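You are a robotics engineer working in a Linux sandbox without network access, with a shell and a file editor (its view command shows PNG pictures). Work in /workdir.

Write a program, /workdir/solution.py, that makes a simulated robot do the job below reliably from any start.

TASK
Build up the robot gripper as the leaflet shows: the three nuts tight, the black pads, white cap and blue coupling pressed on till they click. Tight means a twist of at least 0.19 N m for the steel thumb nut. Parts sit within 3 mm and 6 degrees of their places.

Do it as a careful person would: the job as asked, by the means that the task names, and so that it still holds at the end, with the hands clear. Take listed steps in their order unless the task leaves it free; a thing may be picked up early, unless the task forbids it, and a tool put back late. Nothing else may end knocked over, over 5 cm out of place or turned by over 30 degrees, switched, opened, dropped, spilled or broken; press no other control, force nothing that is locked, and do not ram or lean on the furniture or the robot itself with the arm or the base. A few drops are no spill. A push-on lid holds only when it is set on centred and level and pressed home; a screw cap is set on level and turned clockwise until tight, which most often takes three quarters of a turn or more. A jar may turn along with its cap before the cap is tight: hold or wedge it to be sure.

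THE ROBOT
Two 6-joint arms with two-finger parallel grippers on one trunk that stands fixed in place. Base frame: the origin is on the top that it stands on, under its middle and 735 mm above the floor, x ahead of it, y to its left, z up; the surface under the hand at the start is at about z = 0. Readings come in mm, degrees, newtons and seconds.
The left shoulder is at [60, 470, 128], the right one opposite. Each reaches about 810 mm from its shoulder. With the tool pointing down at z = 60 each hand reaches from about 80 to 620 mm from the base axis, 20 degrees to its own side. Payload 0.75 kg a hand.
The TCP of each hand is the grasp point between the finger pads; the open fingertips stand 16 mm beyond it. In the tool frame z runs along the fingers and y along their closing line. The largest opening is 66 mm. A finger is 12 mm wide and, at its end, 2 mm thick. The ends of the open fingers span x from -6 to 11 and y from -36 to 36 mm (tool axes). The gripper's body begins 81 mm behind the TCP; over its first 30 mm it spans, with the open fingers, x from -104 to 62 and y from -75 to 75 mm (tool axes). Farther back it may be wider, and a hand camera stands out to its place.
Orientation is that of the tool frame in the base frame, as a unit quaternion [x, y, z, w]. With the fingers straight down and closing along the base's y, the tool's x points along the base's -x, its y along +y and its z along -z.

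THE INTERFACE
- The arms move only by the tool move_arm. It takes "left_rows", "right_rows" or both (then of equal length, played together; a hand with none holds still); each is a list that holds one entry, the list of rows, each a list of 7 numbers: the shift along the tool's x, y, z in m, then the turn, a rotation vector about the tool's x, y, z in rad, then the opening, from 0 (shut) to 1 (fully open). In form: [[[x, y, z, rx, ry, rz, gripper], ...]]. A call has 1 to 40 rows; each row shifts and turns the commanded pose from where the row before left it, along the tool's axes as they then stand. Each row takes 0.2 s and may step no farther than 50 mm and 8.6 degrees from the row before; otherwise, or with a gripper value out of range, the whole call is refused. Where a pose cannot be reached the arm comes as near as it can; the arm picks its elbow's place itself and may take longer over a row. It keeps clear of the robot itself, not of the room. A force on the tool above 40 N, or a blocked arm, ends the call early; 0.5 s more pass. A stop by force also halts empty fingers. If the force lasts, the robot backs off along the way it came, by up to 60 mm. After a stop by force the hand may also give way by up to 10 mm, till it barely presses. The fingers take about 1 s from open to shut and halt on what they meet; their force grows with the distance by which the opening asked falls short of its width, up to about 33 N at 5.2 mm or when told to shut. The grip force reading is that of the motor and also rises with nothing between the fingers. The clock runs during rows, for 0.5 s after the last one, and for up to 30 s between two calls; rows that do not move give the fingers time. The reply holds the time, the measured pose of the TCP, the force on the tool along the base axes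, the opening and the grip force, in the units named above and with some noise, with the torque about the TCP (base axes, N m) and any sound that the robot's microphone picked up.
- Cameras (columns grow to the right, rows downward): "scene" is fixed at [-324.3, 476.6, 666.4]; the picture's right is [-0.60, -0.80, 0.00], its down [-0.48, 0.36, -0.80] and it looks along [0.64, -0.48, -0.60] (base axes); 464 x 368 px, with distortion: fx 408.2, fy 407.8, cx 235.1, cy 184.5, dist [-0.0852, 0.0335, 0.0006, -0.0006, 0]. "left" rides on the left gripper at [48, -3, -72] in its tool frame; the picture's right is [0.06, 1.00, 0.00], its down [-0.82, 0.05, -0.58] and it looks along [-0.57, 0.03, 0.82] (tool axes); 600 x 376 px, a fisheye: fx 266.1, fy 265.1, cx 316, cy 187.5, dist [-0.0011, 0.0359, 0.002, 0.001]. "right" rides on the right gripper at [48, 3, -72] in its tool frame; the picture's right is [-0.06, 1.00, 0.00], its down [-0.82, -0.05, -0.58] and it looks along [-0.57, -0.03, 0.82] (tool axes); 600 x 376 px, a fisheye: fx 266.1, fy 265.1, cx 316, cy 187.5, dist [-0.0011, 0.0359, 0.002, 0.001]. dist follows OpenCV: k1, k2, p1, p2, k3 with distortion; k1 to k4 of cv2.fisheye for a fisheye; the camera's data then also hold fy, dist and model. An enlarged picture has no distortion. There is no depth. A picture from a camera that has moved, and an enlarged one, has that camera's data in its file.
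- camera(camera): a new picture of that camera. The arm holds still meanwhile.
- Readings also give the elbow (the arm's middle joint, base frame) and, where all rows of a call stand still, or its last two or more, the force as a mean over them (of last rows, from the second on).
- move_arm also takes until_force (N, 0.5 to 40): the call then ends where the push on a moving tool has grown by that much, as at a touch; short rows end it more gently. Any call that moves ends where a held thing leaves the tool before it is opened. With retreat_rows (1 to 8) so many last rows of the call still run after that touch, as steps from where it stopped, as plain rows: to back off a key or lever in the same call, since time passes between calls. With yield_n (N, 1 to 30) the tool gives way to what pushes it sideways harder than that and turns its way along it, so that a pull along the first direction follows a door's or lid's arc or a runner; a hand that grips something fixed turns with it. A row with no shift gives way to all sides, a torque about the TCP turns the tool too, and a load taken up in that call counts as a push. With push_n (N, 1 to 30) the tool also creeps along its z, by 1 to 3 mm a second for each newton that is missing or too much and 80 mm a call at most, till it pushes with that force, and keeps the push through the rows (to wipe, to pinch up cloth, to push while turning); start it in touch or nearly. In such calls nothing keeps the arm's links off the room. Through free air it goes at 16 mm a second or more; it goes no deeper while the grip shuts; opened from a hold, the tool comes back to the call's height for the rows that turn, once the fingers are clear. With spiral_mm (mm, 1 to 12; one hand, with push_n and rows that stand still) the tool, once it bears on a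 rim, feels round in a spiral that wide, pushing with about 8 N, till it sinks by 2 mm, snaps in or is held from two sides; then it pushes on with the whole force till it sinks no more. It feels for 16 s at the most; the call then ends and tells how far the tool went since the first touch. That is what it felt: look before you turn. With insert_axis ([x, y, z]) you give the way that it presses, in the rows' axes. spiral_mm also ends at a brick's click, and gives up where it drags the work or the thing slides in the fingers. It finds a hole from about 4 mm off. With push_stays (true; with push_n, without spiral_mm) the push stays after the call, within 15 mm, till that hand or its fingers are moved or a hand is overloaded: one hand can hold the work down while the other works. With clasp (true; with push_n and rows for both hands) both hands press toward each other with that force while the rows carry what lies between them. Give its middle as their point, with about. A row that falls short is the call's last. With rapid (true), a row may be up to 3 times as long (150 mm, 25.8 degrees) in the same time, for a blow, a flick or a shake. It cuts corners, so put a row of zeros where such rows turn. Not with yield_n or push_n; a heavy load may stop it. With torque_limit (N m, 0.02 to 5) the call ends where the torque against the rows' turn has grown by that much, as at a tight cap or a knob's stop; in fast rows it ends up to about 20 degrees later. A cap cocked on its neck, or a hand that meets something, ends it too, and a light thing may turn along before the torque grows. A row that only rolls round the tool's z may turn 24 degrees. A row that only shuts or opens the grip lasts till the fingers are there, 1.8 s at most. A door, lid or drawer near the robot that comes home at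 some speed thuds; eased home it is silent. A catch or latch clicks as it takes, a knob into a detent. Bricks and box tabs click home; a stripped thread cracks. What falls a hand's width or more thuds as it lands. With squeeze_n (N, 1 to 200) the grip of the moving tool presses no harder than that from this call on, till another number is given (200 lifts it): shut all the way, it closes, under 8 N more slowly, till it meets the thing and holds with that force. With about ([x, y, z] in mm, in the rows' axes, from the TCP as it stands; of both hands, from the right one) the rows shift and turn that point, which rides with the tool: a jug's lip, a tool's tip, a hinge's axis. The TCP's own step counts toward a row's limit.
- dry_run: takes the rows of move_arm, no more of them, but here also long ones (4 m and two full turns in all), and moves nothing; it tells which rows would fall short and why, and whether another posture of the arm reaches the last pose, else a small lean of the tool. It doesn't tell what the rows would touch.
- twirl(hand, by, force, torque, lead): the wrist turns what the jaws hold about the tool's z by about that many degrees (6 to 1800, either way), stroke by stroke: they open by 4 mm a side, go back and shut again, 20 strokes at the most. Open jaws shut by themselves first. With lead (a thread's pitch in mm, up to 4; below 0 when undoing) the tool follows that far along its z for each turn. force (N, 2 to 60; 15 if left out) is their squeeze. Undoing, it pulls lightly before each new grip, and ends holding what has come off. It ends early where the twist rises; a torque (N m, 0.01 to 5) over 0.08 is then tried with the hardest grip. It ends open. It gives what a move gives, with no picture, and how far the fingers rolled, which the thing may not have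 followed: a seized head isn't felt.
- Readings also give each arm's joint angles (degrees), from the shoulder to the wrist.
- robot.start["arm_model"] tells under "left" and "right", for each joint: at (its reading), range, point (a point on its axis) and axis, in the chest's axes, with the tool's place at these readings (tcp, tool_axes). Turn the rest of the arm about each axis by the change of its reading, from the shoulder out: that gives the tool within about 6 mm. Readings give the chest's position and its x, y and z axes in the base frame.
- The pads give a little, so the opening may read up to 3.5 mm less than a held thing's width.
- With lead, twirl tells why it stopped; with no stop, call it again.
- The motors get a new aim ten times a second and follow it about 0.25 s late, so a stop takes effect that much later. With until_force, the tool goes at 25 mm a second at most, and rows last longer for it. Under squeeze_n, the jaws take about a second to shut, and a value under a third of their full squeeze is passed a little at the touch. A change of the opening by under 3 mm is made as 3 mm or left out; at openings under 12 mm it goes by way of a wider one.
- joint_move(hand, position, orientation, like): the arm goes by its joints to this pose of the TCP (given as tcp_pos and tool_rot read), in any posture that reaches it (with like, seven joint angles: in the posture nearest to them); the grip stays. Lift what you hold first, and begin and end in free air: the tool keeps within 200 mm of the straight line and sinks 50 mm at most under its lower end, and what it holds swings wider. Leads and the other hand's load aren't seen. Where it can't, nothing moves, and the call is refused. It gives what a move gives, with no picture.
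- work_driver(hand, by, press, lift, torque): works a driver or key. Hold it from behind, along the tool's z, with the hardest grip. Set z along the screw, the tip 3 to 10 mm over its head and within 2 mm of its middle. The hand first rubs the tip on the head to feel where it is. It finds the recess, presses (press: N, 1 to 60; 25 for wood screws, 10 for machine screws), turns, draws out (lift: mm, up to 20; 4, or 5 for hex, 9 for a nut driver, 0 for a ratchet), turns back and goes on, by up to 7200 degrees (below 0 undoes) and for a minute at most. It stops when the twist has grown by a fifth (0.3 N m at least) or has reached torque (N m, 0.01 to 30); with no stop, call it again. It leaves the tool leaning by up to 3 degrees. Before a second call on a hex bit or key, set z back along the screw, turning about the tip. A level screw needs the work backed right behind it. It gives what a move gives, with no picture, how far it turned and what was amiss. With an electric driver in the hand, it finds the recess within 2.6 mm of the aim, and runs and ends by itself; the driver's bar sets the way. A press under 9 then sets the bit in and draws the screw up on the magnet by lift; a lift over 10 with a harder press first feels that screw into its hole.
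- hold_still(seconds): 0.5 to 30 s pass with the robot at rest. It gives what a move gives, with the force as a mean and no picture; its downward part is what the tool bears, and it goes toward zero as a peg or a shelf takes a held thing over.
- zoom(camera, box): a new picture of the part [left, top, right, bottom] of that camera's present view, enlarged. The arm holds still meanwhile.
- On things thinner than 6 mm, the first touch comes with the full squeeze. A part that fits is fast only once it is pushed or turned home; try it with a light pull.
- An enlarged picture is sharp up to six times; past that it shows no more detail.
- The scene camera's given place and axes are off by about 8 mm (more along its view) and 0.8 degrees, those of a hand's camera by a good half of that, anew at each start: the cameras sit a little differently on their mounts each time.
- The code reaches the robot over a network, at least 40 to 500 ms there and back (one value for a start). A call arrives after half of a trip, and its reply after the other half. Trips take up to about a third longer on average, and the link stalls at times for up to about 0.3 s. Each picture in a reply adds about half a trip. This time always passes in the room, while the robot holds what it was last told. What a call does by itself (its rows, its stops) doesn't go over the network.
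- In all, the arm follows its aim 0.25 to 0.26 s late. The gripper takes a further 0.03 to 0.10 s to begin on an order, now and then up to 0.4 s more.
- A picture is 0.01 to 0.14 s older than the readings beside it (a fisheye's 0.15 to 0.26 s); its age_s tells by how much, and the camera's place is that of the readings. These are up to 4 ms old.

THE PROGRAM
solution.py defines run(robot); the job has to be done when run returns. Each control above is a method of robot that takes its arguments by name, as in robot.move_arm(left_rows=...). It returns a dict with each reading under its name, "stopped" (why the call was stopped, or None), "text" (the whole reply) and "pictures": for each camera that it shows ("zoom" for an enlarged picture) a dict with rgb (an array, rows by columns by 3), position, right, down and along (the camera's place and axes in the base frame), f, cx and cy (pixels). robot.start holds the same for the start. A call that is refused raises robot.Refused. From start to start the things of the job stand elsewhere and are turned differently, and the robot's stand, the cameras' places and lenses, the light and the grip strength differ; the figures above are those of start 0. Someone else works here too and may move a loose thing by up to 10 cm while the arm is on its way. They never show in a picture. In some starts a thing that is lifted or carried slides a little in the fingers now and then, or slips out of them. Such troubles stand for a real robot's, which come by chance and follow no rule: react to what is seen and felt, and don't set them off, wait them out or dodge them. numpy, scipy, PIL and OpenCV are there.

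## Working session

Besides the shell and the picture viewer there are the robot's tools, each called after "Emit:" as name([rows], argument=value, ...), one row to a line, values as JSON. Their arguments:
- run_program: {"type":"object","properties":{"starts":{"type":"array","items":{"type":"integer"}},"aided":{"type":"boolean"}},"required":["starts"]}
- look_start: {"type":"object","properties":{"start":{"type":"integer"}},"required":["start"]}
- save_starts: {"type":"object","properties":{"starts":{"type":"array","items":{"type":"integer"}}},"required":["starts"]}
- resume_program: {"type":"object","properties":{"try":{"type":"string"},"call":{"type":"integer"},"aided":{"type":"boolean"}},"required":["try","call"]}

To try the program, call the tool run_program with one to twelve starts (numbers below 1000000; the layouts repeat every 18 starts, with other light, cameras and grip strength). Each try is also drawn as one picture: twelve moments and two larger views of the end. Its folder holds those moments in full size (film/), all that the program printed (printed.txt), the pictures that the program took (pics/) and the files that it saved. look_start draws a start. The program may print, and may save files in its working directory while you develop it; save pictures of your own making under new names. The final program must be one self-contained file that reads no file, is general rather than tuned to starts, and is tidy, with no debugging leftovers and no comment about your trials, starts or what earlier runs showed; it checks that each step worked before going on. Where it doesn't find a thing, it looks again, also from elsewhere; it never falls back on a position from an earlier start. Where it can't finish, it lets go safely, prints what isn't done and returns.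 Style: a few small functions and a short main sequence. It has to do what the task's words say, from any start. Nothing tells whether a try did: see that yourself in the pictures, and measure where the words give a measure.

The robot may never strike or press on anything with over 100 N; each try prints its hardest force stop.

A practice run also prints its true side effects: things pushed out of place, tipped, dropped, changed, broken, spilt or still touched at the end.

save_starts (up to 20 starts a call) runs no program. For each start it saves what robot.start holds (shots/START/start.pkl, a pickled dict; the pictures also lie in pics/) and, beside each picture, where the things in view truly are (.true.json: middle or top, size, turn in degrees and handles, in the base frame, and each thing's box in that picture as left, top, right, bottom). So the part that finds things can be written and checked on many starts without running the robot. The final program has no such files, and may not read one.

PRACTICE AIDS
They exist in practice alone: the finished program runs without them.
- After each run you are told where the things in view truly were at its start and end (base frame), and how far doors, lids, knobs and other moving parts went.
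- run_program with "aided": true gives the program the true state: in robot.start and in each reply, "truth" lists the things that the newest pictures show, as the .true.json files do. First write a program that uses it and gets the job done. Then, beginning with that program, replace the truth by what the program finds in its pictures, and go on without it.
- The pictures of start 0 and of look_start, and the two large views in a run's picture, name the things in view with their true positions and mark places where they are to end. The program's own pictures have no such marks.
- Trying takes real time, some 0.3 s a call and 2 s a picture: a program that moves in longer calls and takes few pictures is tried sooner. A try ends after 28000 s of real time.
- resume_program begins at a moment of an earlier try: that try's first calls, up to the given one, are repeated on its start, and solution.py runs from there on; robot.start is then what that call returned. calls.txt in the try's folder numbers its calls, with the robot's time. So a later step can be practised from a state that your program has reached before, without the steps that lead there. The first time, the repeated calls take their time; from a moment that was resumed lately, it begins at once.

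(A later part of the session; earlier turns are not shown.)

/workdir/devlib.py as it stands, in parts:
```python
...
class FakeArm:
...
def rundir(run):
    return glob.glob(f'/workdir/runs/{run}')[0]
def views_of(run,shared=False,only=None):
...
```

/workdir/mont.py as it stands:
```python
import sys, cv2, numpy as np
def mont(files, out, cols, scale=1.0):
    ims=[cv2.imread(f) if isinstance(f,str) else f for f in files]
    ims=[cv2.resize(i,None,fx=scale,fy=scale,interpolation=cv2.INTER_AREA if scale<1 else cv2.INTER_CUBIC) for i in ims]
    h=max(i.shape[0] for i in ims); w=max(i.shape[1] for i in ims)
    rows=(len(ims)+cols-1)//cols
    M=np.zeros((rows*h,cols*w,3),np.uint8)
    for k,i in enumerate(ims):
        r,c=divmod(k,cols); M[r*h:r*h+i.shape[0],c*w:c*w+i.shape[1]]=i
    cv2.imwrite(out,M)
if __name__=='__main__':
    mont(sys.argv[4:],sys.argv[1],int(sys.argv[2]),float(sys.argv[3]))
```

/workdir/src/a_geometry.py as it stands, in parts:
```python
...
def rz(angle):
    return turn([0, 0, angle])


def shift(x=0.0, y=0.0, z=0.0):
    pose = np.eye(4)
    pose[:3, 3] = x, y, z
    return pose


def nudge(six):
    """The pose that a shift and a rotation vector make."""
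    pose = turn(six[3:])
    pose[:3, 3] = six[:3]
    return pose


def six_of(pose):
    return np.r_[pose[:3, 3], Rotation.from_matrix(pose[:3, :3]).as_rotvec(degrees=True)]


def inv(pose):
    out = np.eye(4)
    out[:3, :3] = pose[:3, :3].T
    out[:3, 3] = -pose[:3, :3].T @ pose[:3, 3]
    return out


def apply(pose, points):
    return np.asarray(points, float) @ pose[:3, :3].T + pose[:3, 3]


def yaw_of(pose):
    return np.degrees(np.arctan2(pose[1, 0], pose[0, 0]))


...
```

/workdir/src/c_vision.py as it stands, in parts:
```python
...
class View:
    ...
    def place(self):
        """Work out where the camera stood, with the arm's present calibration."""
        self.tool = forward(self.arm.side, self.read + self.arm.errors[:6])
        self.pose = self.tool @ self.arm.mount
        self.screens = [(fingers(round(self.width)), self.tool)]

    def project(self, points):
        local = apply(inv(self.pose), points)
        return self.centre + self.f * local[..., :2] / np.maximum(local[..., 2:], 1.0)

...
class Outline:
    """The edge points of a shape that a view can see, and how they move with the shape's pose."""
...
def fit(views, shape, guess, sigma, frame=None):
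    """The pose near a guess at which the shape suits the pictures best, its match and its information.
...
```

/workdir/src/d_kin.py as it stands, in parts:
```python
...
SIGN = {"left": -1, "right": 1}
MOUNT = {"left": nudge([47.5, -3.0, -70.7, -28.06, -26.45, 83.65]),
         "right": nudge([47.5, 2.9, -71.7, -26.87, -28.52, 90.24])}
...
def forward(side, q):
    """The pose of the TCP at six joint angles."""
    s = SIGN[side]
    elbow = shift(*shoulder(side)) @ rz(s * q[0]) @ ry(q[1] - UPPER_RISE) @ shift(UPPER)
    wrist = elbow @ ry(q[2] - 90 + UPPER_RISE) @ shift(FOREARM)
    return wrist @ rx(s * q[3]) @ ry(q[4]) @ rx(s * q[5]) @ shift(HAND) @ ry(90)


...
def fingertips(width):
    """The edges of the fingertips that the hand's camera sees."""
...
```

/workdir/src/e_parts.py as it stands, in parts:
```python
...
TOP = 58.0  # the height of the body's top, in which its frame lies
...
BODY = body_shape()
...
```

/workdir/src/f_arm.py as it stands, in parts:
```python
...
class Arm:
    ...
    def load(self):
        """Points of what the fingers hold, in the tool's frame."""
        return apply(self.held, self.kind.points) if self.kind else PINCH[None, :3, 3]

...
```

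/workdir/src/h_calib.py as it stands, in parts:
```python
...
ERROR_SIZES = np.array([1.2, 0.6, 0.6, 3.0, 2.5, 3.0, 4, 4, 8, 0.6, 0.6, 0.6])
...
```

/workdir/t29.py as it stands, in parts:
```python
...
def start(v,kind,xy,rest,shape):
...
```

```bash
cd /workdir; ls runs/035_start58 | head -30; cat lx.sh; cat log.py | cut -c1-200; for r in runs/035_start*; do echo $r; grep -E "errors" $r/log.txt | cut -c1-220; done
```

```text
calls.txt
ck_0.pkl
ck_0h.pkl
ck_0i.pkl
ck_1.pkl
ck_1h.pkl
ck_1i.pkl
ck_2.pkl
ck_2h.pkl
ck_2i.pkl
ck_2s.pkl
ck_3.pkl
ck_3h.pkl
ck_3i.pkl
ck_4.pkl
ck_4h.pkl
film
film.png
log.txt
pics
printed.txt
shots.pkl
solution.py
#!/bin/bash
# lx.sh RUN from to pattern width
awk -v a=$2 -v b=$3 -F'[][]' '$2>=a && $2<=b' runs/$1/log.txt | grep -E "${4:-==|MISHAP|stray|BLOCK}" | sed 's/np.float64//g; s/array//g; s/  */ /g; s/; the commanded pose.*//' | cut -c1-${5:-130}
# ---- development only
import pickle as _pk, time as _time
np.set_printoptions(precision=2, suppress=True, linewidth=220)
_LOG=open('log.txt','w',buffering=1); _SHOTS=[]; _N=[0]; _TRUTH=[None]
def say(*a): print(f'[{_N[0]}]',*a,file=_LOG)
class Spy:
    def __init__(s,r): s._r=r; s.count=0; s.start=r.start; s.Refused=r.Refused
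    def __getattr__(s,n):
        f=getattr(s._r,n)
        def g(**k):
            _N[0]+=1; s.count+=1
            if s.count>LIMIT: raise SystemExit('call limit')
            r=f(**k)
            if r.get('truth'): _TRUTH[0]=r['truth']
            if r.get('stopped'): say('STOP',n,r['stopped'],r.get('t'))
            for l in r.get('text','').splitlines():
                if not l.startswith(('t:','left_','right_','chest','stopped','stops so far')) and 'joints allow' not in l and n not in('zoom','camera'): say('TEXT',l)
            return r
        return g
_init=View.__init__
def _spy_init(self,picture,arm):
    _init(self,picture,arm); self.n=_N[0]
    _SHOTS.append(dict({k:v for k,v in picture.items() if k!='rgb'},n=_N[0],side=arm.side,width=arm.width,errors=arm.errors.copy(),wood=getattr(arm,'wood',None)))
    _pk.dump(_SHOTS,open('shots.pkl','wb'))
View.__init__=_spy_init
def describe(p): return p and f"{p.arm.side} cost {p.cost:.0f} g{p.grasp.cost:.0f} w{p.grasp.width} take {p.take.cost:.0f} tilt {angle_between((p.take.part@p.grasp.tool)[:3,2],[0,0,-1]):.0f} open {p.t
def checkpoint(scene,tag,**more):
    st=dict(call=_N[0],busy=scene.busy and scene.busy.side,built=scene.built,body=scene.body.pose,more=more,
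      arms={a.side:dict(errors=a.errors,slack=a.slack,lead=a.lead,edge=a.edge,command=a.command,opening=a.opening,aimed=a.aimed,wood=a.wood,home=a.home,adrift=a.adrift,held=a.held,kind=a.kind and KIND
      things=[(t.kind and KINDS.index(t.kind),None if t.kind else t.shape.corners,len(t.shape.points),t.pose,t.loose,t.score) for t in scene.things if t is not scene.body])
    _pk.dump(st,open(f'ck_{tag}.pkl','wb')); say('CHECKPOINT',tag,'t',scene.arms[0].reply['t'],scene.arms[1].reply['t'],'cpu',round(_time.process_time()),"mem",_mem(),_time.strftime("%H:%M:%S"))
def restore(scene,st):
    _N[0]=st['call']; scene.body=Thing(body_shape(),st['body']); scene.things=[scene.body]
    for a in scene.arms:
        d=dict(st['arms'][a.side]); d['lens']=dict(d['lens'],rgb=np.zeros(d['lens']['shape'],np.uint8)); a.__dict__.update(d); a.kind=None if d['kind'] is None else KINDS[d['kind']]
        if a.side==st['busy']: scene.busy=a
    for kind,corners,n,pose,loose,score in st['things']:
        k=None if kind is None else KINDS[kind]; sh=k.shape if k else cork_shape() if n else Shape()
        if not k and not n: [sh.hull(c) for c in corners]
        scene.things.append(Thing(sh,pose,k,loose)); scene.things[-1].score=score
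    scene.built=st['built']; assemble(scene)
    return st['more']
UNTIL=99; LIMIT=2500
def resumed(scene):
    if not STATE: return False
    more=restore(scene,STATE)
    if more: go_on(scene,more)
    return True
def go_on(scene,more):
    arm=scene.busy; stand=Stand(*more['stand']); seat=next((s for s in SEATS if s.name==more['seat']),None)
    if not seat: return lay_down(scene,arm,stand)
    global insert
    old=insert
    if height_over(scene,arm,seat)<seat.entry and distance(arm.pose@arm.held,seat_pose(scene,seat))<30: insert=lambda *a:0
    try: build_in(scene,arm,seat,stand)
    finally: insert=old
runs/035_start54
[56] errors right [ 0.   -0.27 -0.34  2.87  0.41  1.1   1.23 -1.51 -2.02  0.13  0.28  0.17] [277.   -14.3   57.8    0.     0.     0.69]
[71] errors left [ 0.19 -0.12 -0.35 -0.59  0.63  0.97  4.98 -1.94  2.32 -0.17 -0.04 -0.13] [284.37 -18.29  57.94   0.     0.    -0.01]
runs/035_start55
[56] errors right [-0.    0.01  0.38 -2.01  0.51 -0.39 -1.97 -1.52 -3.41 -0.22 -0.08 -0.14] [287.14 -23.99  57.71   0.     0.    -0.44]
[67] errors left [-0.52 -0.07 -0.06  2.43 -0.06  2.4   0.04 -3.15  4.97 -0.15  0.16 -0.  ] [283.86 -22.35  57.7    0.     0.    -0.  ]
runs/035_start56
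[56] errors right [ 0.    0.04 -0.06 -2.99  0.12  2.18  3.95  0.07  3.03  0.59  0.05 -0.07] [291.19 -25.99  57.83   0.     0.    -0.82]
[67] errors left [ 0.84  0.24 -0.12 -2.03  1.25  3.65 -2.81 -1.35 -6.82 -0.05  0.47  0.12] [278.9  -19.4   57.5    0.     0.     0.52]
runs/035_start57
[56] errors right [-0.    0.19 -0.25 -2.98 -1.01  1.84  0.87 -4.03 -0.49 -0.05  0.13 -0.22] [296.72 -25.58  57.94   0.     0.    -1.14]
[65] errors left [ 0.33 -0.32 -0.01  0.08 -1.62  0.08 -0.78  1.91  8.62 -0.09  0.33  0.14] [287.63 -20.79  57.81   0.     0.     0.03]
runs/035_start58
[56] errors right [  0.     0.    -0.22  -0.37   1.78  -1.91  -2.84   1.4  -19.26   0.01   0.3    0.19] [280.78 -20.18  57.97   0.     0.    -0.45]
[71] errors left [-0.55 -0.21 -0.39  1.85  1.76 -1.74  3.97  0.37  6.6  -0.09 -0.37 -0.07] [281.1  -20.65  58.     0.     0.    -0.29]
runs/035_start59
[56] errors right [ 0.    0.1  -0.09 -1.11  0.17  0.65  3.05 -3.7   2.28  0.33 -0.08 -0.27] [287.23 -22.41  57.6    0.     0.    -0.28]
[69] errors left [-1.56 -0.45 -0.28  3.83  1.65 -1.47  4.14 -0.6  -1.62  0.11 -0.01 -0.15] [284.75 -21.53  57.8    0.     0.     0.29]
runs/035_start60
[56] errors right [ 0.   -0.07  0.05 -0.29 -1.34 -1.15 -2.45  1.55  0.65 -0.26 -0.16 -0.12] [289.28 -20.55  57.72   0.     0.    -0.11]
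[69] errors left [-0.39 -0.12  0.02  0.67  0.34  0.98  3.65 -1.26  2.29  0.39 -0.23 -0.4 ] [285.6  -18.79  57.79   0.     0.     0.41]
runs/035_start61
[56] errors right [ 0.   -0.09 -0.06  1.2   0.79 -1.94  1.17 -1.54 -1.91  0.15 -0.12  0.07] [279.08 -16.49  57.97   0.     0.     0.49]
[69] errors left [ 0.04 -0.16  0.15 -0.26  0.92 -2.9   0.29 -1.8  11.86 -0.06  0.55  0.2 ] [282.1  -18.05  57.92   0.     0.     0.2 ]
runs/035_start62
[56] errors right [-0.    0.05 -0.21 -2.65  2.05  1.99  0.78  0.59  0.7  -0.07 -0.3  -0.05] [284.72 -25.13  57.61   0.     0.    -0.84]
[69] errors left [ 0.58 -0.29  0.15  0.33 -0.42 -0.48  2.93  0.66  3.35 -0.25 -0.05 -0.08] [279.21 -22.15  57.54   0.     0.    -0.29]
runs/035_start63
[56] errors right [ 0.    0.1  -0.33 -1.76  0.12  1.38  3.83  1.4  -1.59  0.37 -0.03 -0.16] [290.65 -23.74  57.87   0.     0.    -0.67]
[67] errors left [-0.24  0.24 -0.6   2.02 -1.49 -0.04 -0.27  1.72  0.54 -0.19 -0.09 -0.2 ] [290.44 -23.72  57.85   0.     0.    -0.56]
runs/035_start64
[56] errors right [  0.    -0.24  -0.15   1.13  -0.02  -1.75   1.08   1.25 -11.13   0.02   0.22  -0.25] [282.35 -17.3   57.51   0.     0.     0.14]
[71] errors left [ 0.57 -0.12 -0.27 -0.34 -1.68 -2.9   0.79 -1.03 -8.43  0.05 -0.69 -0.59] [289.47 -21.19  57.57   0.     0.    -0.57]
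runs/035_start65
[56] errors right [  0.    -0.2    0.04  -0.7    0.45  -0.29   1.53   0.26 -11.23   0.03   0.27   0.05] [283.79 -21.18  57.03   0.     0.    -0.23]
[71] errors left [ 1.81  1.79 -1.95 -6.91  4.63  5.89  0.74  0.88  4.48 -0.26  0.26 -0.22] [276.85 -17.03  56.14   0.     0.     0.43]
```

```bash
cd /workdir; cat devlib.py | cut -c1-220; ./lx.sh 035_start58 0 75 "calib|errors" 160; ./lx.sh 035_start65 0 75 "calib|errors" 160
```

```text
import pickle, sys, time, json, glob, os, re
for _f in sorted(glob.glob('/workdir/src/*.py')): exec(compile(open(_f).read(),_f,'exec'))
np.set_printoptions(precision=2, suppress=True, linewidth=200)
from mont import mont
_old=open('/workdir/devlib_old.py').read()
exec(_old[_old.index('def campose'):_old.index('def fingers')]); exec(_old[_old.index('def calib_shape'):_old.index('def cal_of')])
say=print
class FakeArm:
    mount=Arm.mount
    def __init__(s,side,errors=None,width=66): s.side=side; s.errors=np.zeros(12) if errors is None else errors; s.width=width
def rundir(run):
    return glob.glob(f'/workdir/runs/{run}')[0]
def views_of(run,shared=False,only=None):
    d=rundir(run); S=pickle.load(open(d+'/shots.pkl','rb')); files={int(os.path.basename(f).split('_')[0]):f for f in glob.glob(d+'/pics/*zoom.png')}
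    order=sorted(files); arms={s:FakeArm(s) for s in SIGN}; out=[]
    if len(order)>len(S): order=order[len(order)-len(S):]
    for s,k in zip(S,order):
        if only is not None and s['n'] not in only: continue
        s['rgb']=cv2.imread(files[k])[:,:,::-1].copy()
        a=arms[s['side']] if shared else FakeArm(s['side'],s['errors']); a.wood=s.get('wood'); a.width=s['width']
        v=View(s,a); v.n=s['n']; out.append(v)
    return (out,arms) if shared else out
def truth(start):
    d={}
    for c in('scene','left','right'):
        t=json.load(open(f'/workdir/shots/{start%18}/pics/000_{c}.true.json')); t=t['things'] if 'things' in t else t
        for x in t: d[(x['name'],tuple(x['centre']))]=x
    return list(d.values())
[40] calib right 0 0 [ -0.92 10.65 -18.5 1.21 -0.82 0.32] 0.88
[42] calib right 70 25 [-2.91 -6.1 -3.18 1.22 -0.26 0.1 ] 0.88
[44] calib right 140 0 [ 0.01 -0.08 -0.8 -0.31 0.2 -0.06] 0.83
[46] calib right 140 -35 [-0.6 0.38 0.4 -0.04 -0. 0.19] 0.88
[48] calib right 50 -35 [ 0.37 -0.1 0.1 0.21 0.11 -0.13] 0.91
[50] calib right -50 -35 [-0.68 -0.15 0.35 0.02 -0.27 -0.09] 0.84
[52] calib right -140 -30 [-0.21 0.14 -0.07 0.06 -0.14 -0.08] 0.88
[54] calib right -140 10 [-0.24 0.23 0.32 -0.08 0.08 -0.03] 0.84
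[56] calib right -70 25 [ 0.29 0.2 0.56 0.08 0.01 -0.06] 0.9
[56] errors right [ 0. 0. -0.22 -0.37 1.78 -1.91 -2.84 1.4 -19.26 0.01 0.3 0.19] [280.78 -20.18 57.97 0. 0. -0.45]
[59] calib left 0 0 [ 3.33 -4.08 0.8 0.11 -2.42 2.01] 0.86
[61] calib left 70 25 [ 3.13 -5.52 2.48 -0.27 0.31 0.41] 0.84
[63] calib left 140 0 [-0.73 0.3 -0.46 0.15 -0.09 0.05] 0.86
[65] calib left 50 -35 [ 0.52 -0.31 -0.14 0.28 -0.3 0.15] 0.85
[67] calib left -50 -35 [-0.53 -0.08 0.55 0.33 0.21 -0.01] 0.87
[69] calib left -140 -30 [-0.47 -0.63 0.15 0.01 -0.04 0.07] 0.89
[71] calib left -140 10 [-0.51 0.32 -0.51 0.03 0.01 0.06] 0.86
[71] errors left [-0.55 -0.21 -0.39 1.85 1.76 -1.74 3.97 0.37 6.6 -0.09 -0.37 -0.07] [281.1 -20.65 58. 0. 0. -0.29]
[40] calib right 0 0 [ 3.5 6.64 -11.89 0.41 0.12 0.02] 0.87
[42] calib right 70 25 [-2.67 1.84 -2.08 0.4 -0.18 -0.22] 0.85
[44] calib right 140 0 [-0.39 -0.4 -1.19 -0.36 0.45 -0.06] 0.87
[46] calib right 140 -35 [0.39 0.15 0.5 0.18 0.04 0.26] 0.89
[48] calib right 50 -35 [-0.21 0.96 0.06 0.22 0.2 0.03] 0.92
[50] calib right -50 -35 [ 0.85 0.39 0.3 0.18 -0.02 -0.06] 0.86
[52] calib right -140 -30 [ 0.42 -0.3 0.08 0.37 -0.07 -0.27] 0.88
[54] calib right -140 10 [-0.71 0.83 -0.19 0.12 0.19 0.09] 0.87
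[56] calib right -70 25 [-0.85 -0.11 0.05 0.28 0.04 0.08] 0.91
[56] errors right [ 0. -0.2 0.04 -0.7 0.45 -0.29 1.53 0.26 -11.23 0.03 0.27 0.05] [283.79 -21.18 57.03 0. 0. -0.23]
[59] calib left 70 25 [ -9.73 -18.17 25.32 -10.44 3.23 -2.86] 0.9
[61] calib left 140 0 [ 1.31 2.47 -0.65 -0.01 -0.53 0.37] 0.86
[63] calib left 50 -35 [-1.5 7.21 -2.56 0.1 -1.35 0.04] 0.84
[65] calib left -50 -35 [ 0.11 1.77 -0.07 0.35 -0.1 -0.02] 0.86
[67] calib left -140 -30 [ 0.67 -0.41 -0.48 0.01 -0.36 -0.23] 0.89
[69] calib left -140 10 [-0.94 0.43 -0.96 -0.16 -0.21 0.27] 0.85
[71] calib left -70 25 [ 1.82 -2.86 1.78 -0.39 -1.3 -0.21] 0.87
[71] errors left [ 1.81 1.79 -1.95 -6.91 4.63 5.89 0.74 0.88 4.48 -0.26 0.26 -0.22] [276.85 -17.03 56.14 0. 0. 0.43]
```

```bash
cd /workdir; cat > t60.py <<'EOF'
from devlib import *
import sys
run=sys.argv[1]; ns=[int(a) for a in sys.argv[2:]]
ims=[]
for v in views_of(run,only=ns):
    im=v.rgb.copy()
    sh=fingertips(v.width)
    o=Outline(v,sh,v.tool,False) if 0 else None
    px=v.project(apply(v.tool,sh.points))
    for p in px: cv2.circle(im,tuple(np.int32(p)),1,(0,255,0),-1)
    v.screens=[]
    pose,score,_=fit([v],sh,v.tool,[1,1,1.5,.05,.05,.5])
    pose2,score2,_=fit([v],sh,v.tool,[4,4,6,.05,.05,.5])
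    print(v.n,v.arm.side,v.width,v.read,six_of(inv(v.tool)@pose),round(score,2),six_of(inv(v.tool)@pose2),round(score2,2))
    ims.append(im)
mont(ims,'v/a.png') if mont.__code__.co_argcount>1 else None
EOF
cat mont.py; python3 t60.py 035_start58 46 48 50 52 54 56; ./lx.sh 035_start65 50 72 "." 200
```

```text
import sys, cv2, numpy as np
def mont(files, out, cols, scale=1.0):
    ims=[cv2.imread(f) if isinstance(f,str) else f for f in files]
    ims=[cv2.resize(i,None,fx=scale,fy=scale,interpolation=cv2.INTER_AREA if scale<1 else cv2.INTER_CUBIC) for i in ims]
    h=max(i.shape[0] for i in ims); w=max(i.shape[1] for i in ims)
    rows=(len(ims)+cols-1)//cols
    M=np.zeros((rows*h,cols*w,3),np.uint8)
    for k,i in enumerate(ims):
        r,c=divmod(k,cols); M[r*h:r*h+i.shape[0],c*w:c*w+i.shape[1]]=i
    cv2.imwrite(out,M)
if __name__=='__main__':
    mont(sys.argv[4:],sys.argv[1],int(sys.argv[2]),float(sys.argv[3]))
46 right 66.1 [  60.09   36.56   49.58    8.7    99.01 -126.06] [ 0.52 -2.03 -0.89  0.    0.    0.08] 0.48 [ 4.53  0.1  -7.16  0.    0.   -0.06] 0.95
48 right 66.1 [ 60.78  27.96  69.91  10.47  76.64 -68.14] [ 0.38 -2.08 -0.84  0.    0.    0.06] 0.53 [ 4.75  0.32 -7.88  0.    0.   -0.06] 0.95
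50 right 66.1 [66.72 22.43 73.03 -6.32 74.7  41.1 ] [ 0.48 -1.91 -0.91  0.    0.    0.06] 0.48 [ 4.34  0.37 -7.65 -0.    0.    0.04] 0.94
52 right 66.1 [ 64.84  31.58  62.93  -4.91  88.08 128.06] [ 0.87 -1.55 -0.06  0.    0.    0.17] 0.43 [ 4.37  0.33 -7.42  0.    0.   -0.06] 0.93
54 right 66.1 [ 56.24  20.65  73.65  11.01  78.48 118.24] [-0.05 -0.16  0.2   0.   -0.    0.01] 0.11 [ 4.39  0.41 -7.5   0.    0.   -0.06] 0.94
56 right 66.1 [48.03 38.21 55.38 25.55 94.35 71.73] [ 0.26 -1.8  -0.98  0.    0.    0.02] 0.49 [ 4.32  0.43 -7.56  0.    0.   -0.05] 0.94
[50] calib right -50 -35 [ 0.85 0.39 0.3 0.18 -0.02 -0.06] 0.86
[52] calib right -140 -30 [ 0.42 -0.3 0.08 0.37 -0.07 -0.27] 0.88
[54] calib right -140 10 [-0.71 0.83 -0.19 0.12 0.19 0.09] 0.87
[56] calib right -70 25 [-0.85 -0.11 0.05 0.28 0.04 0.08] 0.91
[56] errors right [ 0. -0.2 0.04 -0.7 0.45 -0.29 1.53 0.26 -11.23 0.03 0.27 0.05] [283.79 -21.18 57.03 0. 0. -0.23]
[59] calib left 70 25 [ -9.73 -18.17 25.32 -10.44 3.23 -2.86] 0.9
[61] calib left 140 0 [ 1.31 2.47 -0.65 -0.01 -0.53 0.37] 0.86
[63] calib left 50 -35 [-1.5 7.21 -2.56 0.1 -1.35 0.04] 0.84
[65] calib left -50 -35 [ 0.11 1.77 -0.07 0.35 -0.1 -0.02] 0.86
[67] calib left -140 -30 [ 0.67 -0.41 -0.48 0.01 -0.36 -0.23] 0.89
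[69] calib left -140 10 [-0.94 0.43 -0.96 -0.16 -0.21 0.27] 0.85
[71] calib left -70 25 [ 1.82 -2.86 1.78 -0.39 -1.3 -0.21] 0.87
[71] errors left [ 1.81 1.79 -1.95 -6.91 4.63 5.89 0.74 0.88 4.48 -0.26 0.26 -0.22] [276.85 -17.03 56.14 0. 0. 0.43]
[71] cork (252.0, 452.0) (160.0, 104.0) 0.6363803148269653 0.29850746268656714
[71] cork (269.4236145019531, -216.3231658935547) (150.4022979736328, 101.2374038696289) 0.7519313097000122 0.07894736842105263
[71] patch 5 [161. 534.] 98 spring 0.17 None ((0.3), 1.07, 1.0)
[71] patch 5 [348. 518.] 717 brass dowel 0.38 None ((0.96), 0.44, 0.39)
[71] patch 5 [349. 438.] 685 brass dowel 0.44 None ((0.87), 0.45, 0.34)
[71] patch 7 [350. 434.] 623 brass dowel 0.44 None ((0.96), 0.52, 0.44)
[71] patch 9 [432. 194.] 1559 red finger 0.85 1.0 ((0.77), 0.59, 1.0)
[71] patch 9 [309. 352.] 116 spring 0.14 None ((0.25), 1.05, 0.93)
[71] patch 11 [190. 314.] 2849 red finger 0.89 1.0 ((0.79), 0.95, 1.0)
[71] patch 11 [348. 436.] 1072 brass dowel 0.36 None ((1.0), 0.49, 0.42)
[71] patch 11 [331. 184.] 1363 red finger 0.85 1.0 ((0.73), 0.52, 1.0)
[71] patch 11 [418. 194.] 812 red finger 0.85 0.5 ((0.89), 0.53, 1.0)
[71] patch 13 [190. 312.] 1726 red finger 0.86 1.0 ((0.81), 0.51, 1.0)
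[71] patch 13 [111. 215.] 1471 base jaw 0.81 1.0 ((0.95), 1.25, 1.0)
[71] patch 13 [324. 204.] 169 red finger 0.87 0.14 ((0.81), 0.46, 1.0)
[71] patch 15 [164. 46.] 412 brass dowel 0.63 1.0 ((0.98), 0.94, 1.0)
[71] patch 15 [146. 109.] 1610 base jaw 0.81 1.0 ((0.9), 1.28, 1.0)
[71] patch 15 [268. 69.] 274 brass dowel 0.77 1.0 ((0.99), 0.89, 1.0)
[71] patch 15 [266. 118.] 422 base jaw 0.7 0.64 ((0.43), 1.45, 1.0)
[71] patch 15 [108. 221.] 1227 base jaw 0.8 1.0 ((0.79), 2.11, 1.0)
[71] patch 15 [187. 307.] 1133 red finger 0.91 0.57 ((0.86), 0.42, 1.0)
[71] patch 17 [267. 70.] 160 brass dowel 0.84 1.0 ((0.94), 1.17, 1.0)
[71] patch 17 [269. 133.] 1491 base jaw 0.83 1.0 ((0.9), 1.77, 1.0)
[71] patch 17 [423. 192.] 1830 red finger 0.86 0.68 ((0.89), 0.64, 1.0)
[71] patch 17 [328. 178.] 1526 red finger 0.85 1.0 ((0.79), 0.58, 1.0)
[71] patch 17 [144. 110.] 1308 base jaw 0.84 0.65 ((0.66), 2.25, 1.0)
[71] patch 17 [135. 229.] 472 base jaw 0.24 None ((0.3), 1.0, 0.73)
[71] patch 17 [211. 295.] 161 red finger 0.73 0.12 ((0.81), 0.42, 1.0)
[71] patch 19 [414. -5.] 1021 black pad 0.77 1.0 ((0.82), 0.37, 1.0)
[71] patch 19 [430. 193.] 1535 red finger 0.9 1.0 ((0.8), 0.6, 1.0)
[71] patch 19 [330. 179.] 1312 red finger 0.88 1.0 ((0.72), 0.8, 1.0)
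[71] patch 19 [276. 151.] 344 base jaw 0.82 0.5 ((0.48), 3.18, 1.0)
[71] patch 22 [ 219. -362.] 868 black pad 0.53 1.0 ((0.8), 0.4, 1.0)
[71] patch 22 [ 455. -409.] 444 thumb nut 0.88 1.0 ((0.7), 1.19, 1.0)
[71] patch 24 [ 455. -407.] 576 thumb nut 0.87 1.0 ((0.88), 1.01, 1.0)
[71] patch 26 [ 461. -204.] 175 spring 0.85 1.0 ((0.53), 1.06, 1.0)
[71] patch 26 [ 356. -235.] 524 blue coupling 0.67 1.0 ((0.73), 0.9, 1.0)
[71] patch 26 [ 454. -408.] 487 thumb nut 0.92 1.0 ((0.76), 1.7, 1.0)
[71] patch 28 [ 217. -362.] 876 black pad 0.76 1.0 ((0.83), 0.38, 1.0)
[71] patch 28 [ 263. -126.] 854 black pad 0.7 0.94 ((0.92), 0.5, 1.0)
[71] patch 28 [ 352. -237.] 489 blue coupling 0.65 1.0 ((0.81), 0.89, 1.0)
[71] patch 28 [ 457. -208.] 208 spring 0.38 None ((0.79), 1.07, 1.0)
[71] patch 28 [ 453. -402.] 119 thumb nut 0.81 0.24 ((0.51), 1.73, 1.0)
[71] patch 30 [ 216. -362.] 657 black pad 0.73 1.0 ((0.81), 0.39, 1.0)
[71] patch 30 [ 98. -175.] 316 white cap 0.89 1.0 ((0.92), 1.72, 1.0)
[71] patch 30 [ 187. -107.] 454 thumb nut 0.91 1.0 ((0.72), 1.29, 1.0)
[71] patch 32 [139. 31.] 3627 yellow star 0.83 1.0 ((0.97), 1.66, 0.86)
[71] patch 32 [ 70. -64.] 134 brass dowel 0.83 1.0 ((0.88), 0.94, 1.0)
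[71] patch 32 [ 186. -108.] 494 thumb nut 0.85 1.0 ((0.78), 1.11, 1.0)
[71] patch 32 [ 97. -173.] 283 white cap 0.89 1.0 ((0.91), 1.78, 1.0)
[71] patch 32 [163. 47.] 501 brass dowel 0.63 1.0 ((0.79), 0.9, 1.0)
[71] patch 34 [413. -5.] 1141 black pad 0.7 1.0 ((0.82), 0.37, 1.0)
[71] patch 34 [165. 35.] 1491 yellow star 0.72 0.24 ((0.98), 1.78, 0.58)
[71] patch 34 [345. -94.] 610 thumb nut 0.94 1.0 ((0.82), 1.77, 1.0)
[71] patch 34 [ 264. -125.] 533 black pad 0.63 0.97 ((0.81), 0.53, 0.93)
[71] patch 34 [ 185. -107.] 538 thumb nut 0.9 1.0 ((0.78), 1.25, 1.0)
[71] patch 34 [ 349. -234.] 375 blue coupling 0.72 0.71 ((0.85), 0.78, 1.0)
[71] patch 34 [ 251. -111.] 38 black pad 0.62 1.0 ((0.86), 0.53, 1.0)
[71] patch 36 [414. -5.] 740 black pad 0.7 1.0 ((0.83), 0.37, 1.0)
[71] patch 36 [345. -94.] 494 thumb nut 0.87 1.0 ((0.76), 1.61, 1.0)
[71] patch 36 [ 461. -207.] 298 spring 0.7 1.0 ((0.87), 1.02, 1.0)
[71] patch 36 [ 273. -132.] 182 black pad 0.67 0.42 ((0.84), 0.74, 1.0)
[71] [3, 3, 3, 3, 1, 1, 1, 1, 3]
[71] CHECKPOINT 0 t 151.1 117.1 cpu 63 mem 216 03:50:56
[71] == base jaw base jaw 2 left 29 [145.52 108.63 23.57]Traceback (most recent call last):
  File "/workdir/t60.py", line 16, in <module>
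    mont(ims,'v/a.png') if mont.__code__.co_argcount>1 else None
    ~~~~^^^^^^^^^^^^^^^
TypeError: mont() missing 1 required positional argument: 'cols'
```

```bash
cd /workdir; cat > t61.py <<'EOF'
from devlib import *
import sys
for run in sys.argv[1:]:
    txt=open(rundir(run)+'/log.txt').read()
    ns=[int(m) for m in re.findall(r'^\[(\d+)\] calib',txt,re.M)]
    views,arms=views_of(run,shared=True,only=ns)
    S=pickle.load(open(rundir(run)+'/shots.pkl','rb'))
    arms={s:FakeArm(s) for s in SIGN}
    data=[]
    ck=pickle.load(open(rundir(run)+'/ck_0.pkl','rb'))
    for v in views_of(run,only=ns):
        v.arm.errors=ck['arms'][v.arm.side]['errors']; v.place()
        pose,score,_=max((fit([v],BODY,ck['body'],np.array([2,2,2,.7,.7,.7])*k) for k in (1,3)),key=lambda t:t[1])
        v.screens=[]
        tp,ts,_=max((fit([v],fingertips(v.width),v.tool,np.array([1,1,1.5,.01,.01,.1])*k) for k in (1,4)),key=lambda t:t[1])
        data.append(dict(side=v.arm.side,n=v.n,read=v.read,seen=inv(v.pose)@pose,score=score,tip=inv(v.pose)@tp,ts=ts,f=v.f))
    pickle.dump((data,ck['body']),open(f'v/cal_{run}.pkl','wb'))
    print(run,len(data),[round(d['score'],2) for d in data if d['score']<.8],[round(d['ts'],2) for d in data if d['ts']<.8],flush=True)
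EOF
python3 t61.py 035_start{54..59} > v/o1.txt & python3 t61.py 035_start{60..65} > v/o2.txt; wait; cat v/o1.txt v/o2.txt; ls runs | tail -70 | tr '\n' ' '
```

```text
035_start54 16 [] []
035_start55 14 [] []
035_start56 14 [] []
035_start57 13 [] []
035_start58 16 [] []
035_start59 15 [] []
035_start60 15 [] []
035_start61 15 [] []
035_start62 15 [] []
035_start63 14 [] []
035_start64 16 [] []
035_start65 16 [] []
018_start0 019_start0 020_start0 021_start0 022_start0 022_start13 022_start4 022_start7 023_start4 024_start4 025_start4 026_start0 026_start1 026_start11 026_start13 026_start2 026_start3 027_start0 028_start0 028_start1 028_start11 028_start13 028_start16 028_start2 028_start4 028_start5 028_start6 028_start7 028_start8 028_start9 029_start2 030_start18 030_start19 030_start20 030_start21 030_start23 030_start26 030_start28 030_start30 030_start32 030_start33 030_start34 030_start35 031_start37 031_start38 031_start39 031_start42 031_start46 031_start47 031_start48 031_start49 031_start50 031_start51 031_start52 031_start53 032_start38 033_start39 034_start39 035_start54 035_start55 035_start56 035_start57 035_start58 035_start59 035_start60 035_start61 035_start62 035_start63 035_start64 035_start65 
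```

Emit:
save_starts(starts=[58,65,64,61])

```text
shots/58: start.pkl, pics/000_scene.true.json, pics/000_right.true.json, pics/000_left.true.json
shots/65: start.pkl, pics/000_scene.true.json, pics/000_right.true.json, pics/000_left.true.json
shots/64: start.pkl, pics/000_scene.true.json, pics/000_right.true.json, pics/000_left.true.json
shots/61: start.pkl, pics/000_scene.true.json, pics/000_right.true.json, pics/000_left.true.json
```

```bash
cd /workdir; cat > t62.py <<'EOF'
from devlib import *
for s in (58,65,64,61,0,4):
    st=pickle.load(open(f'shots/{s}/start.pkl','rb'))
    print(s,st['chest position'],np.array(st['chest axes']).ravel(),[ (c,st['pictures'][c]['f']) for c in('left','right')])
    t=json.load(open(f'shots/{s}/pics/000_scene.true.json')); t=t['things'] if 'things' in t else t
    print('   ',[(x['name'],x['centre']) for x in t][:5])
    for side in SIGN:
        p=st['pictures'][side]; tool=shift(*st[side+'_tcp_pos']); tool[:3,:3]=Rotation.from_quat(st[side+'_tool_rot']).as_matrix()
        told=shift(*p['position']); told[:3,:3]=np.transpose([p[k] for k in('right','down','along')])
        q=np.delete(st[side+'_joint angles'],2)
        print('   ',side,six_of(inv(MOUNT[side])@inv(tool)@told), six_of(inv(forward(side,q))@tool))
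EOF
python3 t62.py
cat > t63.py <<'EOF'
from devlib import *
def solve(data,body,wt=3,top=.5,scale=False):
    def misfit(x,parts=False):
        B=inv(shift(*x[:3])@rz(x[3])); E=dict(zip(SIGN,x[4:].reshape(2,12)))
        g=[six_of(B@forward(d['side'],d['read']+E[d['side']][:6])@MOUNT[d['side']]@nudge(E[d['side']][6:])@d['seen']) for d in data]
        t=[six_of(MOUNT[d['side']]@nudge(E[d['side']][6:])@d['tip']) for d in data]
        if parts: return np.array(g),np.array(t)
        return np.r_[np.ravel(np.array(g)*[3,3,3,7,7,7]),np.ravel(np.array(t)*[wt,wt,wt,0,0,wt*.66]),(x[2]-TOP)/top,x[4:]/np.tile(ERROR_SIZES,2)]
    x=np.r_[body[:3,3],yaw_of(body),np.zeros(24)]
    x=least_squares(misfit,x,max_nfev=6).x
    x=least_squares(misfit,x,loss='soft_l1',f_scale=2,max_nfev=10).x
    return x,misfit(x,True)
if __name__=='__main__':
  for f in sorted(glob.glob('v/cal_035*')):
    data,body=pickle.load(open(f,'rb')); side=np.array([d['side'] for d in data])
    print(f)
    for wt in (0,3):
        x,(g,t)=solve(data,body,wt)
        for k,s in enumerate(SIGN): print('  ',wt,s[0],x[4+12*k:16+12*k],'rms',np.sqrt((g[side==s]**2).mean(0))[[0,1,2,3,4]],'tip',t[side==s].mean(0)[:3],x[:3] if k else '')
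EOF
python3 t63.py
```

```text
58 [-0.1, -0.0, 128.1] [1. 0. 0. 0. 1. 0. 0. 0. 1.] [('left', 266.1), ('right', 266.1)]
    [('base jaw', [382.0, -40.0, 24.0]), ('brass dowel', [399.0, -261.0, 11.0]), ('gripper finger', [380.0, -132.0, 8.0]), ('base jaw', [159.0, 98.0, 24.0]), ('brass dowel', [284.0, -359.0, 11.0])]
    left [ 0.13  0.42  0.12 -0.04  0.11  0.05] [ 0.3   0.36 -0.11  0.01  0.   -0.11]
    right [-0.27  0.03  8.1   0.07  0.1   0.05] [-0.24 -0.14 -0.03  0.11 -0.04  0.07]
65 [-0.1, -0.2, 127.9] [ 1. -0.  0.  0.  1.  0.  0.  0.  1.] [('left', 266.1), ('right', 266.1)]
    [('base jaw', [279.0, 130.0, 24.0]), ('brass dowel', [274.0, 68.0, 11.0]), ('gripper finger', [438.0, 189.0, 8.0]), ('base jaw', [119.0, 216.0, 24.0]), ('brass dowel', [79.0, -66.0, 11.0])]
    left [ 0.12 -0.28 -0.17 -0.01  0.03 -0.09] [-0.15  0.12 -0.06 -0.07 -0.01  0.01]
    right [-0.1   0.04  3.37  0.03 -0.03 -0.04] [ 0.38  0.11 -0.21 -0.04 -0.05 -0.04]
64 [0.0, -0.2, 128.0] [ 1. -0.  0.  0.  1.  0.  0.  0.  1.] [('left', 266.1), ('right', 266.1)]
    [('base jaw', [351.0, -111.0, 24.0]), ('brass dowel', [384.0, 43.0, 11.0]), ('gripper finger', [232.0, 112.0, 8.0]), ('base jaw', [229.0, 318.0, 24.0]), ('brass dowel', [87.0, -171.0, 11.0])]
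    left [-0.02  0.32  0.5  -0.07  0.04  0.01] [ 0.34 -0.09  0.36 -0.11  0.07  0.04]
    right [-0.32  0.22  2.01  0.06  0.08  0.07] [-0.08 -0.43 -0.15  0.03 -0.06  0.07]
61 [-0.0, 0.1, 128.0] [1. 0. 0. 0. 1. 0. 0. 0. 1.] [('left', 266.1), ('right', 266.1)]
    [('base jaw', [220.0, 283.0, 24.0]), ('brass dowel', [470.0, -246.0, 11.0]), ('gripper finger', [410.0, 85.0, 8.0]), ('base jaw', [434.0, -30.0, 24.0]), ('brass dowel', [372.0, 36.0, 11.0])]
    left [-0.08  0.62  0.34  0.03  0.04 -0.02] [-0.06  0.05 -0.25  0.08 -0.07 -0.07]
    right [-0.16  0.13  0.15  0.03  0.01 -0.01] [-0.2   0.14  0.54  0.08 -0.    0.07]
0 [0.0, -0.0, 128.1] [ 1. -0.  0.  0.  1.  0.  0.  0.  1.] [('left', 266.1), ('right', 266.1)]
    [('base jaw', [220.0, 97.0, 24.0]), ('brass dowel', [421.0, 1.0, 11.0]), ('gripper finger', [338.0, 81.0, 8.0]), ('base jaw', [118.0, 67.0, 24.0]), ('brass dowel', [414.0, -269.0, 11.0])]
    left [ 0.23 -0.32 -0.19  0.05  0.05 -0.14] [ 0.16 -0.33  0.32 -0.09  0.02  0.06]
    right [-0.17  0.02  0.06  0.08  0.02 -0.04] [ 0.33 -0.08 -0.06  0.07 -0.05  0.07]
4 [-0.0, -0.1, 128.1] [ 1. -0.  0.  0.  1.  0.  0.  0.  1.] [('left', 266.1), ('right', 266.1)]
    [('base jaw', [382.0, -40.0, 24.0]), ('brass dowel', [399.0, -261.0, 11.0]), ('gripper finger', [380.0, -132.0, 8.0]), ('base jaw', [159.0, 97.0, 24.0]), ('brass dowel', [284.0, -359.0, 11.0])]
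    left [-0.33 -0.38  0.18 -0.13  0.07 -0.01] [-0.4   0.16  0.13  0.01  0.   -0.11]
    right [-0.15 -0.24 -0.11 -0.11  0.06 -0.1 ] [-0.21 -0.27  0.04  0.05 -0.06  0.1 ]
v/cal_035_start54.pkl
   0 l [ 0.2  -0.15 -0.34 -0.59  0.63  0.88  4.81 -2.1   2.25 -0.21  0.01 -0.13] rms [0.19 0.29 0.52 0.13 0.2 ] tip [ 0.21 -0.15  0.04] 
   0 r [-0.94 -0.31 -0.2   2.88  0.35  0.92  1.32 -0.97 -2.56  0.15  0.25  0.19] rms [0.27 0.25 0.54 0.15 0.2 ] tip [-0.13 -0.   -0.84] [284.32 -18.29  58.17]
   3 l [ 0.2  -0.14 -0.32 -0.59  0.61  0.88  4.94 -1.92  2.32 -0.17 -0.02 -0.13] rms [0.24 0.27 0.52 0.15 0.19] tip [ 0.07 -0.05  0.01] 
   3 r [-0.95 -0.35 -0.25  2.87  0.41  0.95  1.3  -1.52 -1.96  0.13  0.26  0.16] rms [0.27 0.34 0.55 0.13 0.21] tip [-0.05  0.   -0.05] [284.32 -18.31  58.01]
v/cal_035_start55.pkl
   0 l [-0.52  0.   -0.08  2.44 -0.12  2.42 -0.02 -2.73  4.12 -0.16  0.17  0.01] rms [0.15 0.1  0.17 0.04 0.13] tip [ 0.25 -0.14 -1.1 ] 
   0 r [ 0.4   0.05  0.43 -2.02  0.46 -0.54 -1.7  -1.04 -4.17 -0.22 -0.16 -0.1 ] rms [0.2  0.22 0.25 0.14 0.17] tip [-0.11  0.21 -1.  ] [284.01 -22.47  58.01]
   3 l [-0.53 -0.08 -0.06  2.44 -0.06  2.41  0.04 -3.13  5.1  -0.13  0.17 -0.02] rms [0.26 0.16 0.16 0.06 0.13] tip [ 0.05 -0.06 -0.05] 
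   3 r [ 0.43  0.03  0.36 -2.03  0.52 -0.44 -1.97 -1.63 -3.42 -0.24 -0.08 -0.14] rms [0.34 0.2  0.26 0.16 0.15] tip [-0.07  0.07 -0.06] [283.91 -22.32  57.67]
v/cal_035_start56.pkl
   0 l [ 0.84  0.28 -0.15 -2.02  1.25  3.63 -2.68 -0.99 -7.21 -0.05  0.41  0.18] rms [0.16 0.06 0.21 0.16 0.16] tip [-0.23  0.05 -0.52] 
   0 r [ 1.6   0.11 -0.05 -2.99  0.04  2.43  4.01  0.51  2.6   0.63 -0.01  0.02] rms [0.11 0.17 0.18 0.09 0.2 ] tip [-0.15  0.01 -0.65] [278.84 -19.45  57.8 ]
   3 l [ 0.84  0.24 -0.12 -2.03  1.26  3.55 -2.8  -1.46 -6.88 -0.08  0.46  0.12] rms [0.12 0.11 0.22 0.16 0.16] tip [-0.08  0.02 -0.01] 
   3 r [ 1.6   0.1  -0.1  -2.99  0.08  2.54  3.91  0.05  3.03  0.61  0.06 -0.06] rms [0.16 0.21 0.19 0.1  0.19] tip [-0.06  0.   -0.05] [278.89 -19.36  57.54]
v/cal_035_start57.pkl
   0 l [ 0.26 -0.32  0.1   0.22 -1.75  0.05 -1.    2.58  7.82 -0.05  0.34  0.25] rms [0.07 0.05 0.36 0.04 0.2 ] tip [-0.1  -0.25 -1.16] 
   0 r [ 1.19  0.2  -0.17 -3.01 -1.1   1.61  1.22 -3.42 -1.15 -0.01 -0.05  0.01] rms [0.11 0.12 0.17 0.14 0.18] tip [-0.14  0.12 -0.98] [287.56 -20.78  58.18]
   3 l [ 0.24 -0.39  0.06  0.23 -1.66 -0.12 -0.89  1.88  8.72 -0.06  0.39  0.13] rms [0.09 0.16 0.36 0.03 0.21] tip [-0.04 -0.09 -0.02] 
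   3 r [ 1.19  0.19 -0.25 -3.01 -1.04  1.93  0.85 -4.03 -0.45 -0.03  0.13 -0.21] rms [0.25 0.21 0.18 0.14 0.18] tip [-0.07  0.04 -0.07] [287.62 -20.7   57.86]
v/cal_035_start58.pkl
   0 l [-0.56 -0.23 -0.37  1.85  1.74 -1.78  3.77  0.2   6.73 -0.1  -0.28 -0.18] rms [0.18 0.27 0.36 0.12 0.16] tip [ 0.03 -0.14  0.22] 
   0 r [ -0.06  -0.03  -0.14  -0.38   1.77  -2.22  -2.71   1.52 -19.3    0.03   0.29   0.17] rms [0.17 0.13 0.23 0.13 0.14] tip [ 4.22  0.49 -7.53] [281.14 -20.71  57.94]
   3 l [-0.38 -0.12 -0.37  1.85  1.61 -1.48  4.02  0.35  6.59 -0.09 -0.4  -0.07] rms [0.21 0.24 0.34 0.11 0.15] tip [ 0.01 -0.05  0.02] 
   3 r [ -0.01  -0.6   -0.39  -0.33   2.48  -2.19  -2.99   0.54 -11.24   0.3    0.3    0.21] rms [2.31 1.96 0.72 0.23 0.25] tip [ 0.81  0.01 -0.12] [279.88 -21.83  57.03]
v/cal_035_start59.pkl
   0 l [-1.56 -0.47 -0.34  3.84  1.71 -1.31  4.19 -0.68 -1.48  0.14 -0.07 -0.07] rms [0.19 0.19 0.34 0.14 0.18] tip [ 0.11 -0.16  0.23] 
   0 r [ 0.31  0.06  0.08 -1.13  0.08  0.22  3.3  -2.92  1.43  0.36 -0.18 -0.18] rms [0.08 0.09 0.17 0.17 0.14] tip [-0.25  0.15 -1.26] [284.73 -21.54  58.11]
   3 l [-1.57 -0.43 -0.32  3.84  1.67 -1.49  4.21 -0.47 -1.61  0.16 -0.01 -0.19] rms [0.23 0.17 0.33 0.16 0.17] tip [ 0.04 -0.06  0.02] 
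   3 r [ 0.3   0.02 -0.02 -1.13  0.17  0.38  3.04 -3.78  2.31  0.31 -0.08 -0.28] rms [0.32 0.16 0.18 0.18 0.13] tip [-0.11  0.05 -0.09] [284.86 -21.54  57.84]
v/cal_035_start60.pkl
   0 l [-0.38 -0.17  0.03  0.67  0.37  1.13  3.59 -1.22  2.47  0.41 -0.26 -0.32] rms [0.12 0.14 0.2  0.09 0.16] tip [-0.19 -0.22  0.16] 
   0 r [ 0.49 -0.06  0.15 -0.3  -1.42 -1.23 -2.37  2.27 -0.1  -0.23 -0.17 -0.13] rms [0.1  0.1  0.22 0.16 0.14] tip [-0.28  0.15 -1.15] [285.41 -18.72  58.09]
   3 l [-0.4  -0.11  0.    0.68  0.35  0.99  3.68 -1.27  2.27  0.39 -0.22 -0.42] rms [0.15 0.14 0.21 0.09 0.16] tip [-0.06 -0.08  0.01] 
   3 r [ 0.47 -0.1   0.07 -0.31 -1.34 -1.24 -2.5   1.47  0.68 -0.27 -0.15 -0.11] rms [0.29 0.23 0.23 0.17 0.14] tip [-0.12  0.05 -0.09] [285.6  -18.77  57.81]
v/cal_035_start61.pkl
   0 l [ 0.04 -0.02  0.14 -0.26  0.84 -2.82  0.49 -1.49 10.51 -0.15  0.4   0.4 ] rms [0.21 0.2  0.22 0.41 0.15] tip [ 0.48 -0.17 -1.44] 
   0 r [-0.4  -0.06 -0.01  1.2   0.75 -1.72  0.98 -1.05 -2.36  0.19  0.   -0.1 ] rms [0.15 0.13 0.25 0.2  0.16] tip [-0.23  0.02 -0.71] [282.21 -18.14  58.03]
   3 l [ 0.04 -0.16  0.17 -0.27  0.9  -3.04  0.37 -1.88 11.88 -0.08  0.54  0.16] rms [0.27 0.27 0.22 0.44 0.14] tip [ 0.08 -0.08 -0.05] 
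   3 r [-0.38 -0.07 -0.06  1.19  0.79 -1.97  1.16 -1.59 -1.9   0.15 -0.13  0.1 ] rms [0.23 0.18 0.25 0.2  0.16] tip [-0.1   0.01 -0.05] [282.1  -18.    57.75]
v/cal_035_start62.pkl
   0 l [ 0.6  -0.32  0.14  0.31 -0.36 -0.47  2.77  0.8   3.49 -0.2  -0.02 -0.05] rms [0.09 0.18 0.34 0.09 0.13] tip [ 0.05 -0.27  0.12] 
   0 r [ 0.74  0.11 -0.18 -2.65  1.96  2.27  0.71  1.28  0.08 -0.   -0.26 -0.09] rms [0.1  0.26 0.21 0.12 0.18] tip [-0.16  0.01 -0.98] [279.04 -22.    57.79]
   3 l [ 0.59 -0.29  0.15  0.31 -0.38 -0.47  2.99  0.91  3.43 -0.19 -0.06 -0.06] rms [0.13 0.18 0.36 0.08 0.14] tip [ 0.02 -0.1   0.01] 
   3 r [ 0.74  0.08 -0.25 -2.66  2.03  2.2   0.75  0.65  0.78 -0.03 -0.29 -0.04] rms [0.18 0.32 0.2  0.13 0.18] tip [-0.08  0.01 -0.07] [279.15 -22.    57.53]
v/cal_035_start63.pkl
   0 l [-0.23  0.27 -0.58  2.01 -1.53  0.07 -0.16  2.03  0.03 -0.19 -0.16 -0.11] rms [0.08 0.12 0.16 0.06 0.11] tip [ 0.05 -0.01 -0.72] 
   0 r [ 0.03  0.08 -0.25 -1.78  0.07  1.23  4.04  1.81 -1.91  0.4  -0.11 -0.1 ] rms [0.11 0.14 0.2  0.11 0.18] tip [-0.2   0.12 -0.54] [290.46 -23.77  58.1 ]
   3 l [-0.25  0.22 -0.59  2.02 -1.49 -0.09 -0.28  1.68  0.62 -0.19 -0.09 -0.21] rms [0.17 0.11 0.18 0.07 0.11] tip [-0.01 -0.02 -0.04] 
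   3 r [ 0.03  0.08 -0.3  -1.78  0.11  1.35  3.85  1.38 -1.58  0.37 -0.03 -0.18] rms [0.16 0.19 0.2  0.11 0.18] tip [-0.08  0.04 -0.04] [290.49 -23.68  57.87]
v/cal_035_start64.pkl
   0 l [ 0.56 -0.13 -0.27 -0.33 -1.68 -2.68  0.96 -0.87 -8.71  0.05 -0.82 -0.4 ] rms [0.2  0.2  0.22 0.13 0.13] tip [-0.08 -0.13 -0.36] 
   0 r [ -0.9   -0.18   0.     1.09  -0.15  -2.16   1.44   1.84 -12.94  -0.05   0.08  -0.08] rms [0.14 0.24 0.23 0.2  0.16] tip [ 0.78  0.2  -2.09] [289.48 -21.15  57.98]
   3 l [ 0.57 -0.13 -0.26 -0.33 -1.69 -2.94  0.83 -1.13 -8.45  0.04 -0.69 -0.62] rms [0.19 0.23 0.23 0.13 0.14] tip [-0.04 -0.05 -0.01] 
   3 r [ -0.9   -0.3   -0.08   1.11  -0.01  -1.88   1.03   1.38 -10.95   0.05   0.25  -0.29] rms [0.47 0.47 0.26 0.21 0.18] tip [ 0.17  0.04 -0.1 ] [289.39 -21.22  57.58]
v/cal_035_start65.pkl
   0 l [ 1.82  1.74 -2.01 -6.89  4.74  6.03  0.89  0.76  4.1  -0.35  0.16 -0.12] rms [0.6  0.81 0.65 0.14 0.4 ] tip [ 0.18 -0.05 -0.3 ] 
   0 r [  0.97   0.08   0.06  -0.73   0.23  -0.06   1.59   1.07 -14.09  -0.05   0.23   0.11] rms [0.18 0.24 0.22 0.11 0.19] tip [ 1.58  0.08 -3.21] [276.56 -16.89  57.29]
   3 l [ 1.82  1.81 -1.96 -6.88  4.63  5.86  0.79  0.73  4.42 -0.33  0.25 -0.26] rms [0.61 0.82 0.65 0.13 0.41] tip [ 0.04 -0.02  0.  ] 
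   3 r [  0.94  -0.07  -0.04  -0.72   0.41  -0.     1.52   0.54 -10.87   0.11   0.27   0.03] rms [0.87 0.55 0.33 0.17 0.23] tip [ 0.4   0.01 -0.11] [276.67 -17.15  56.07]
```

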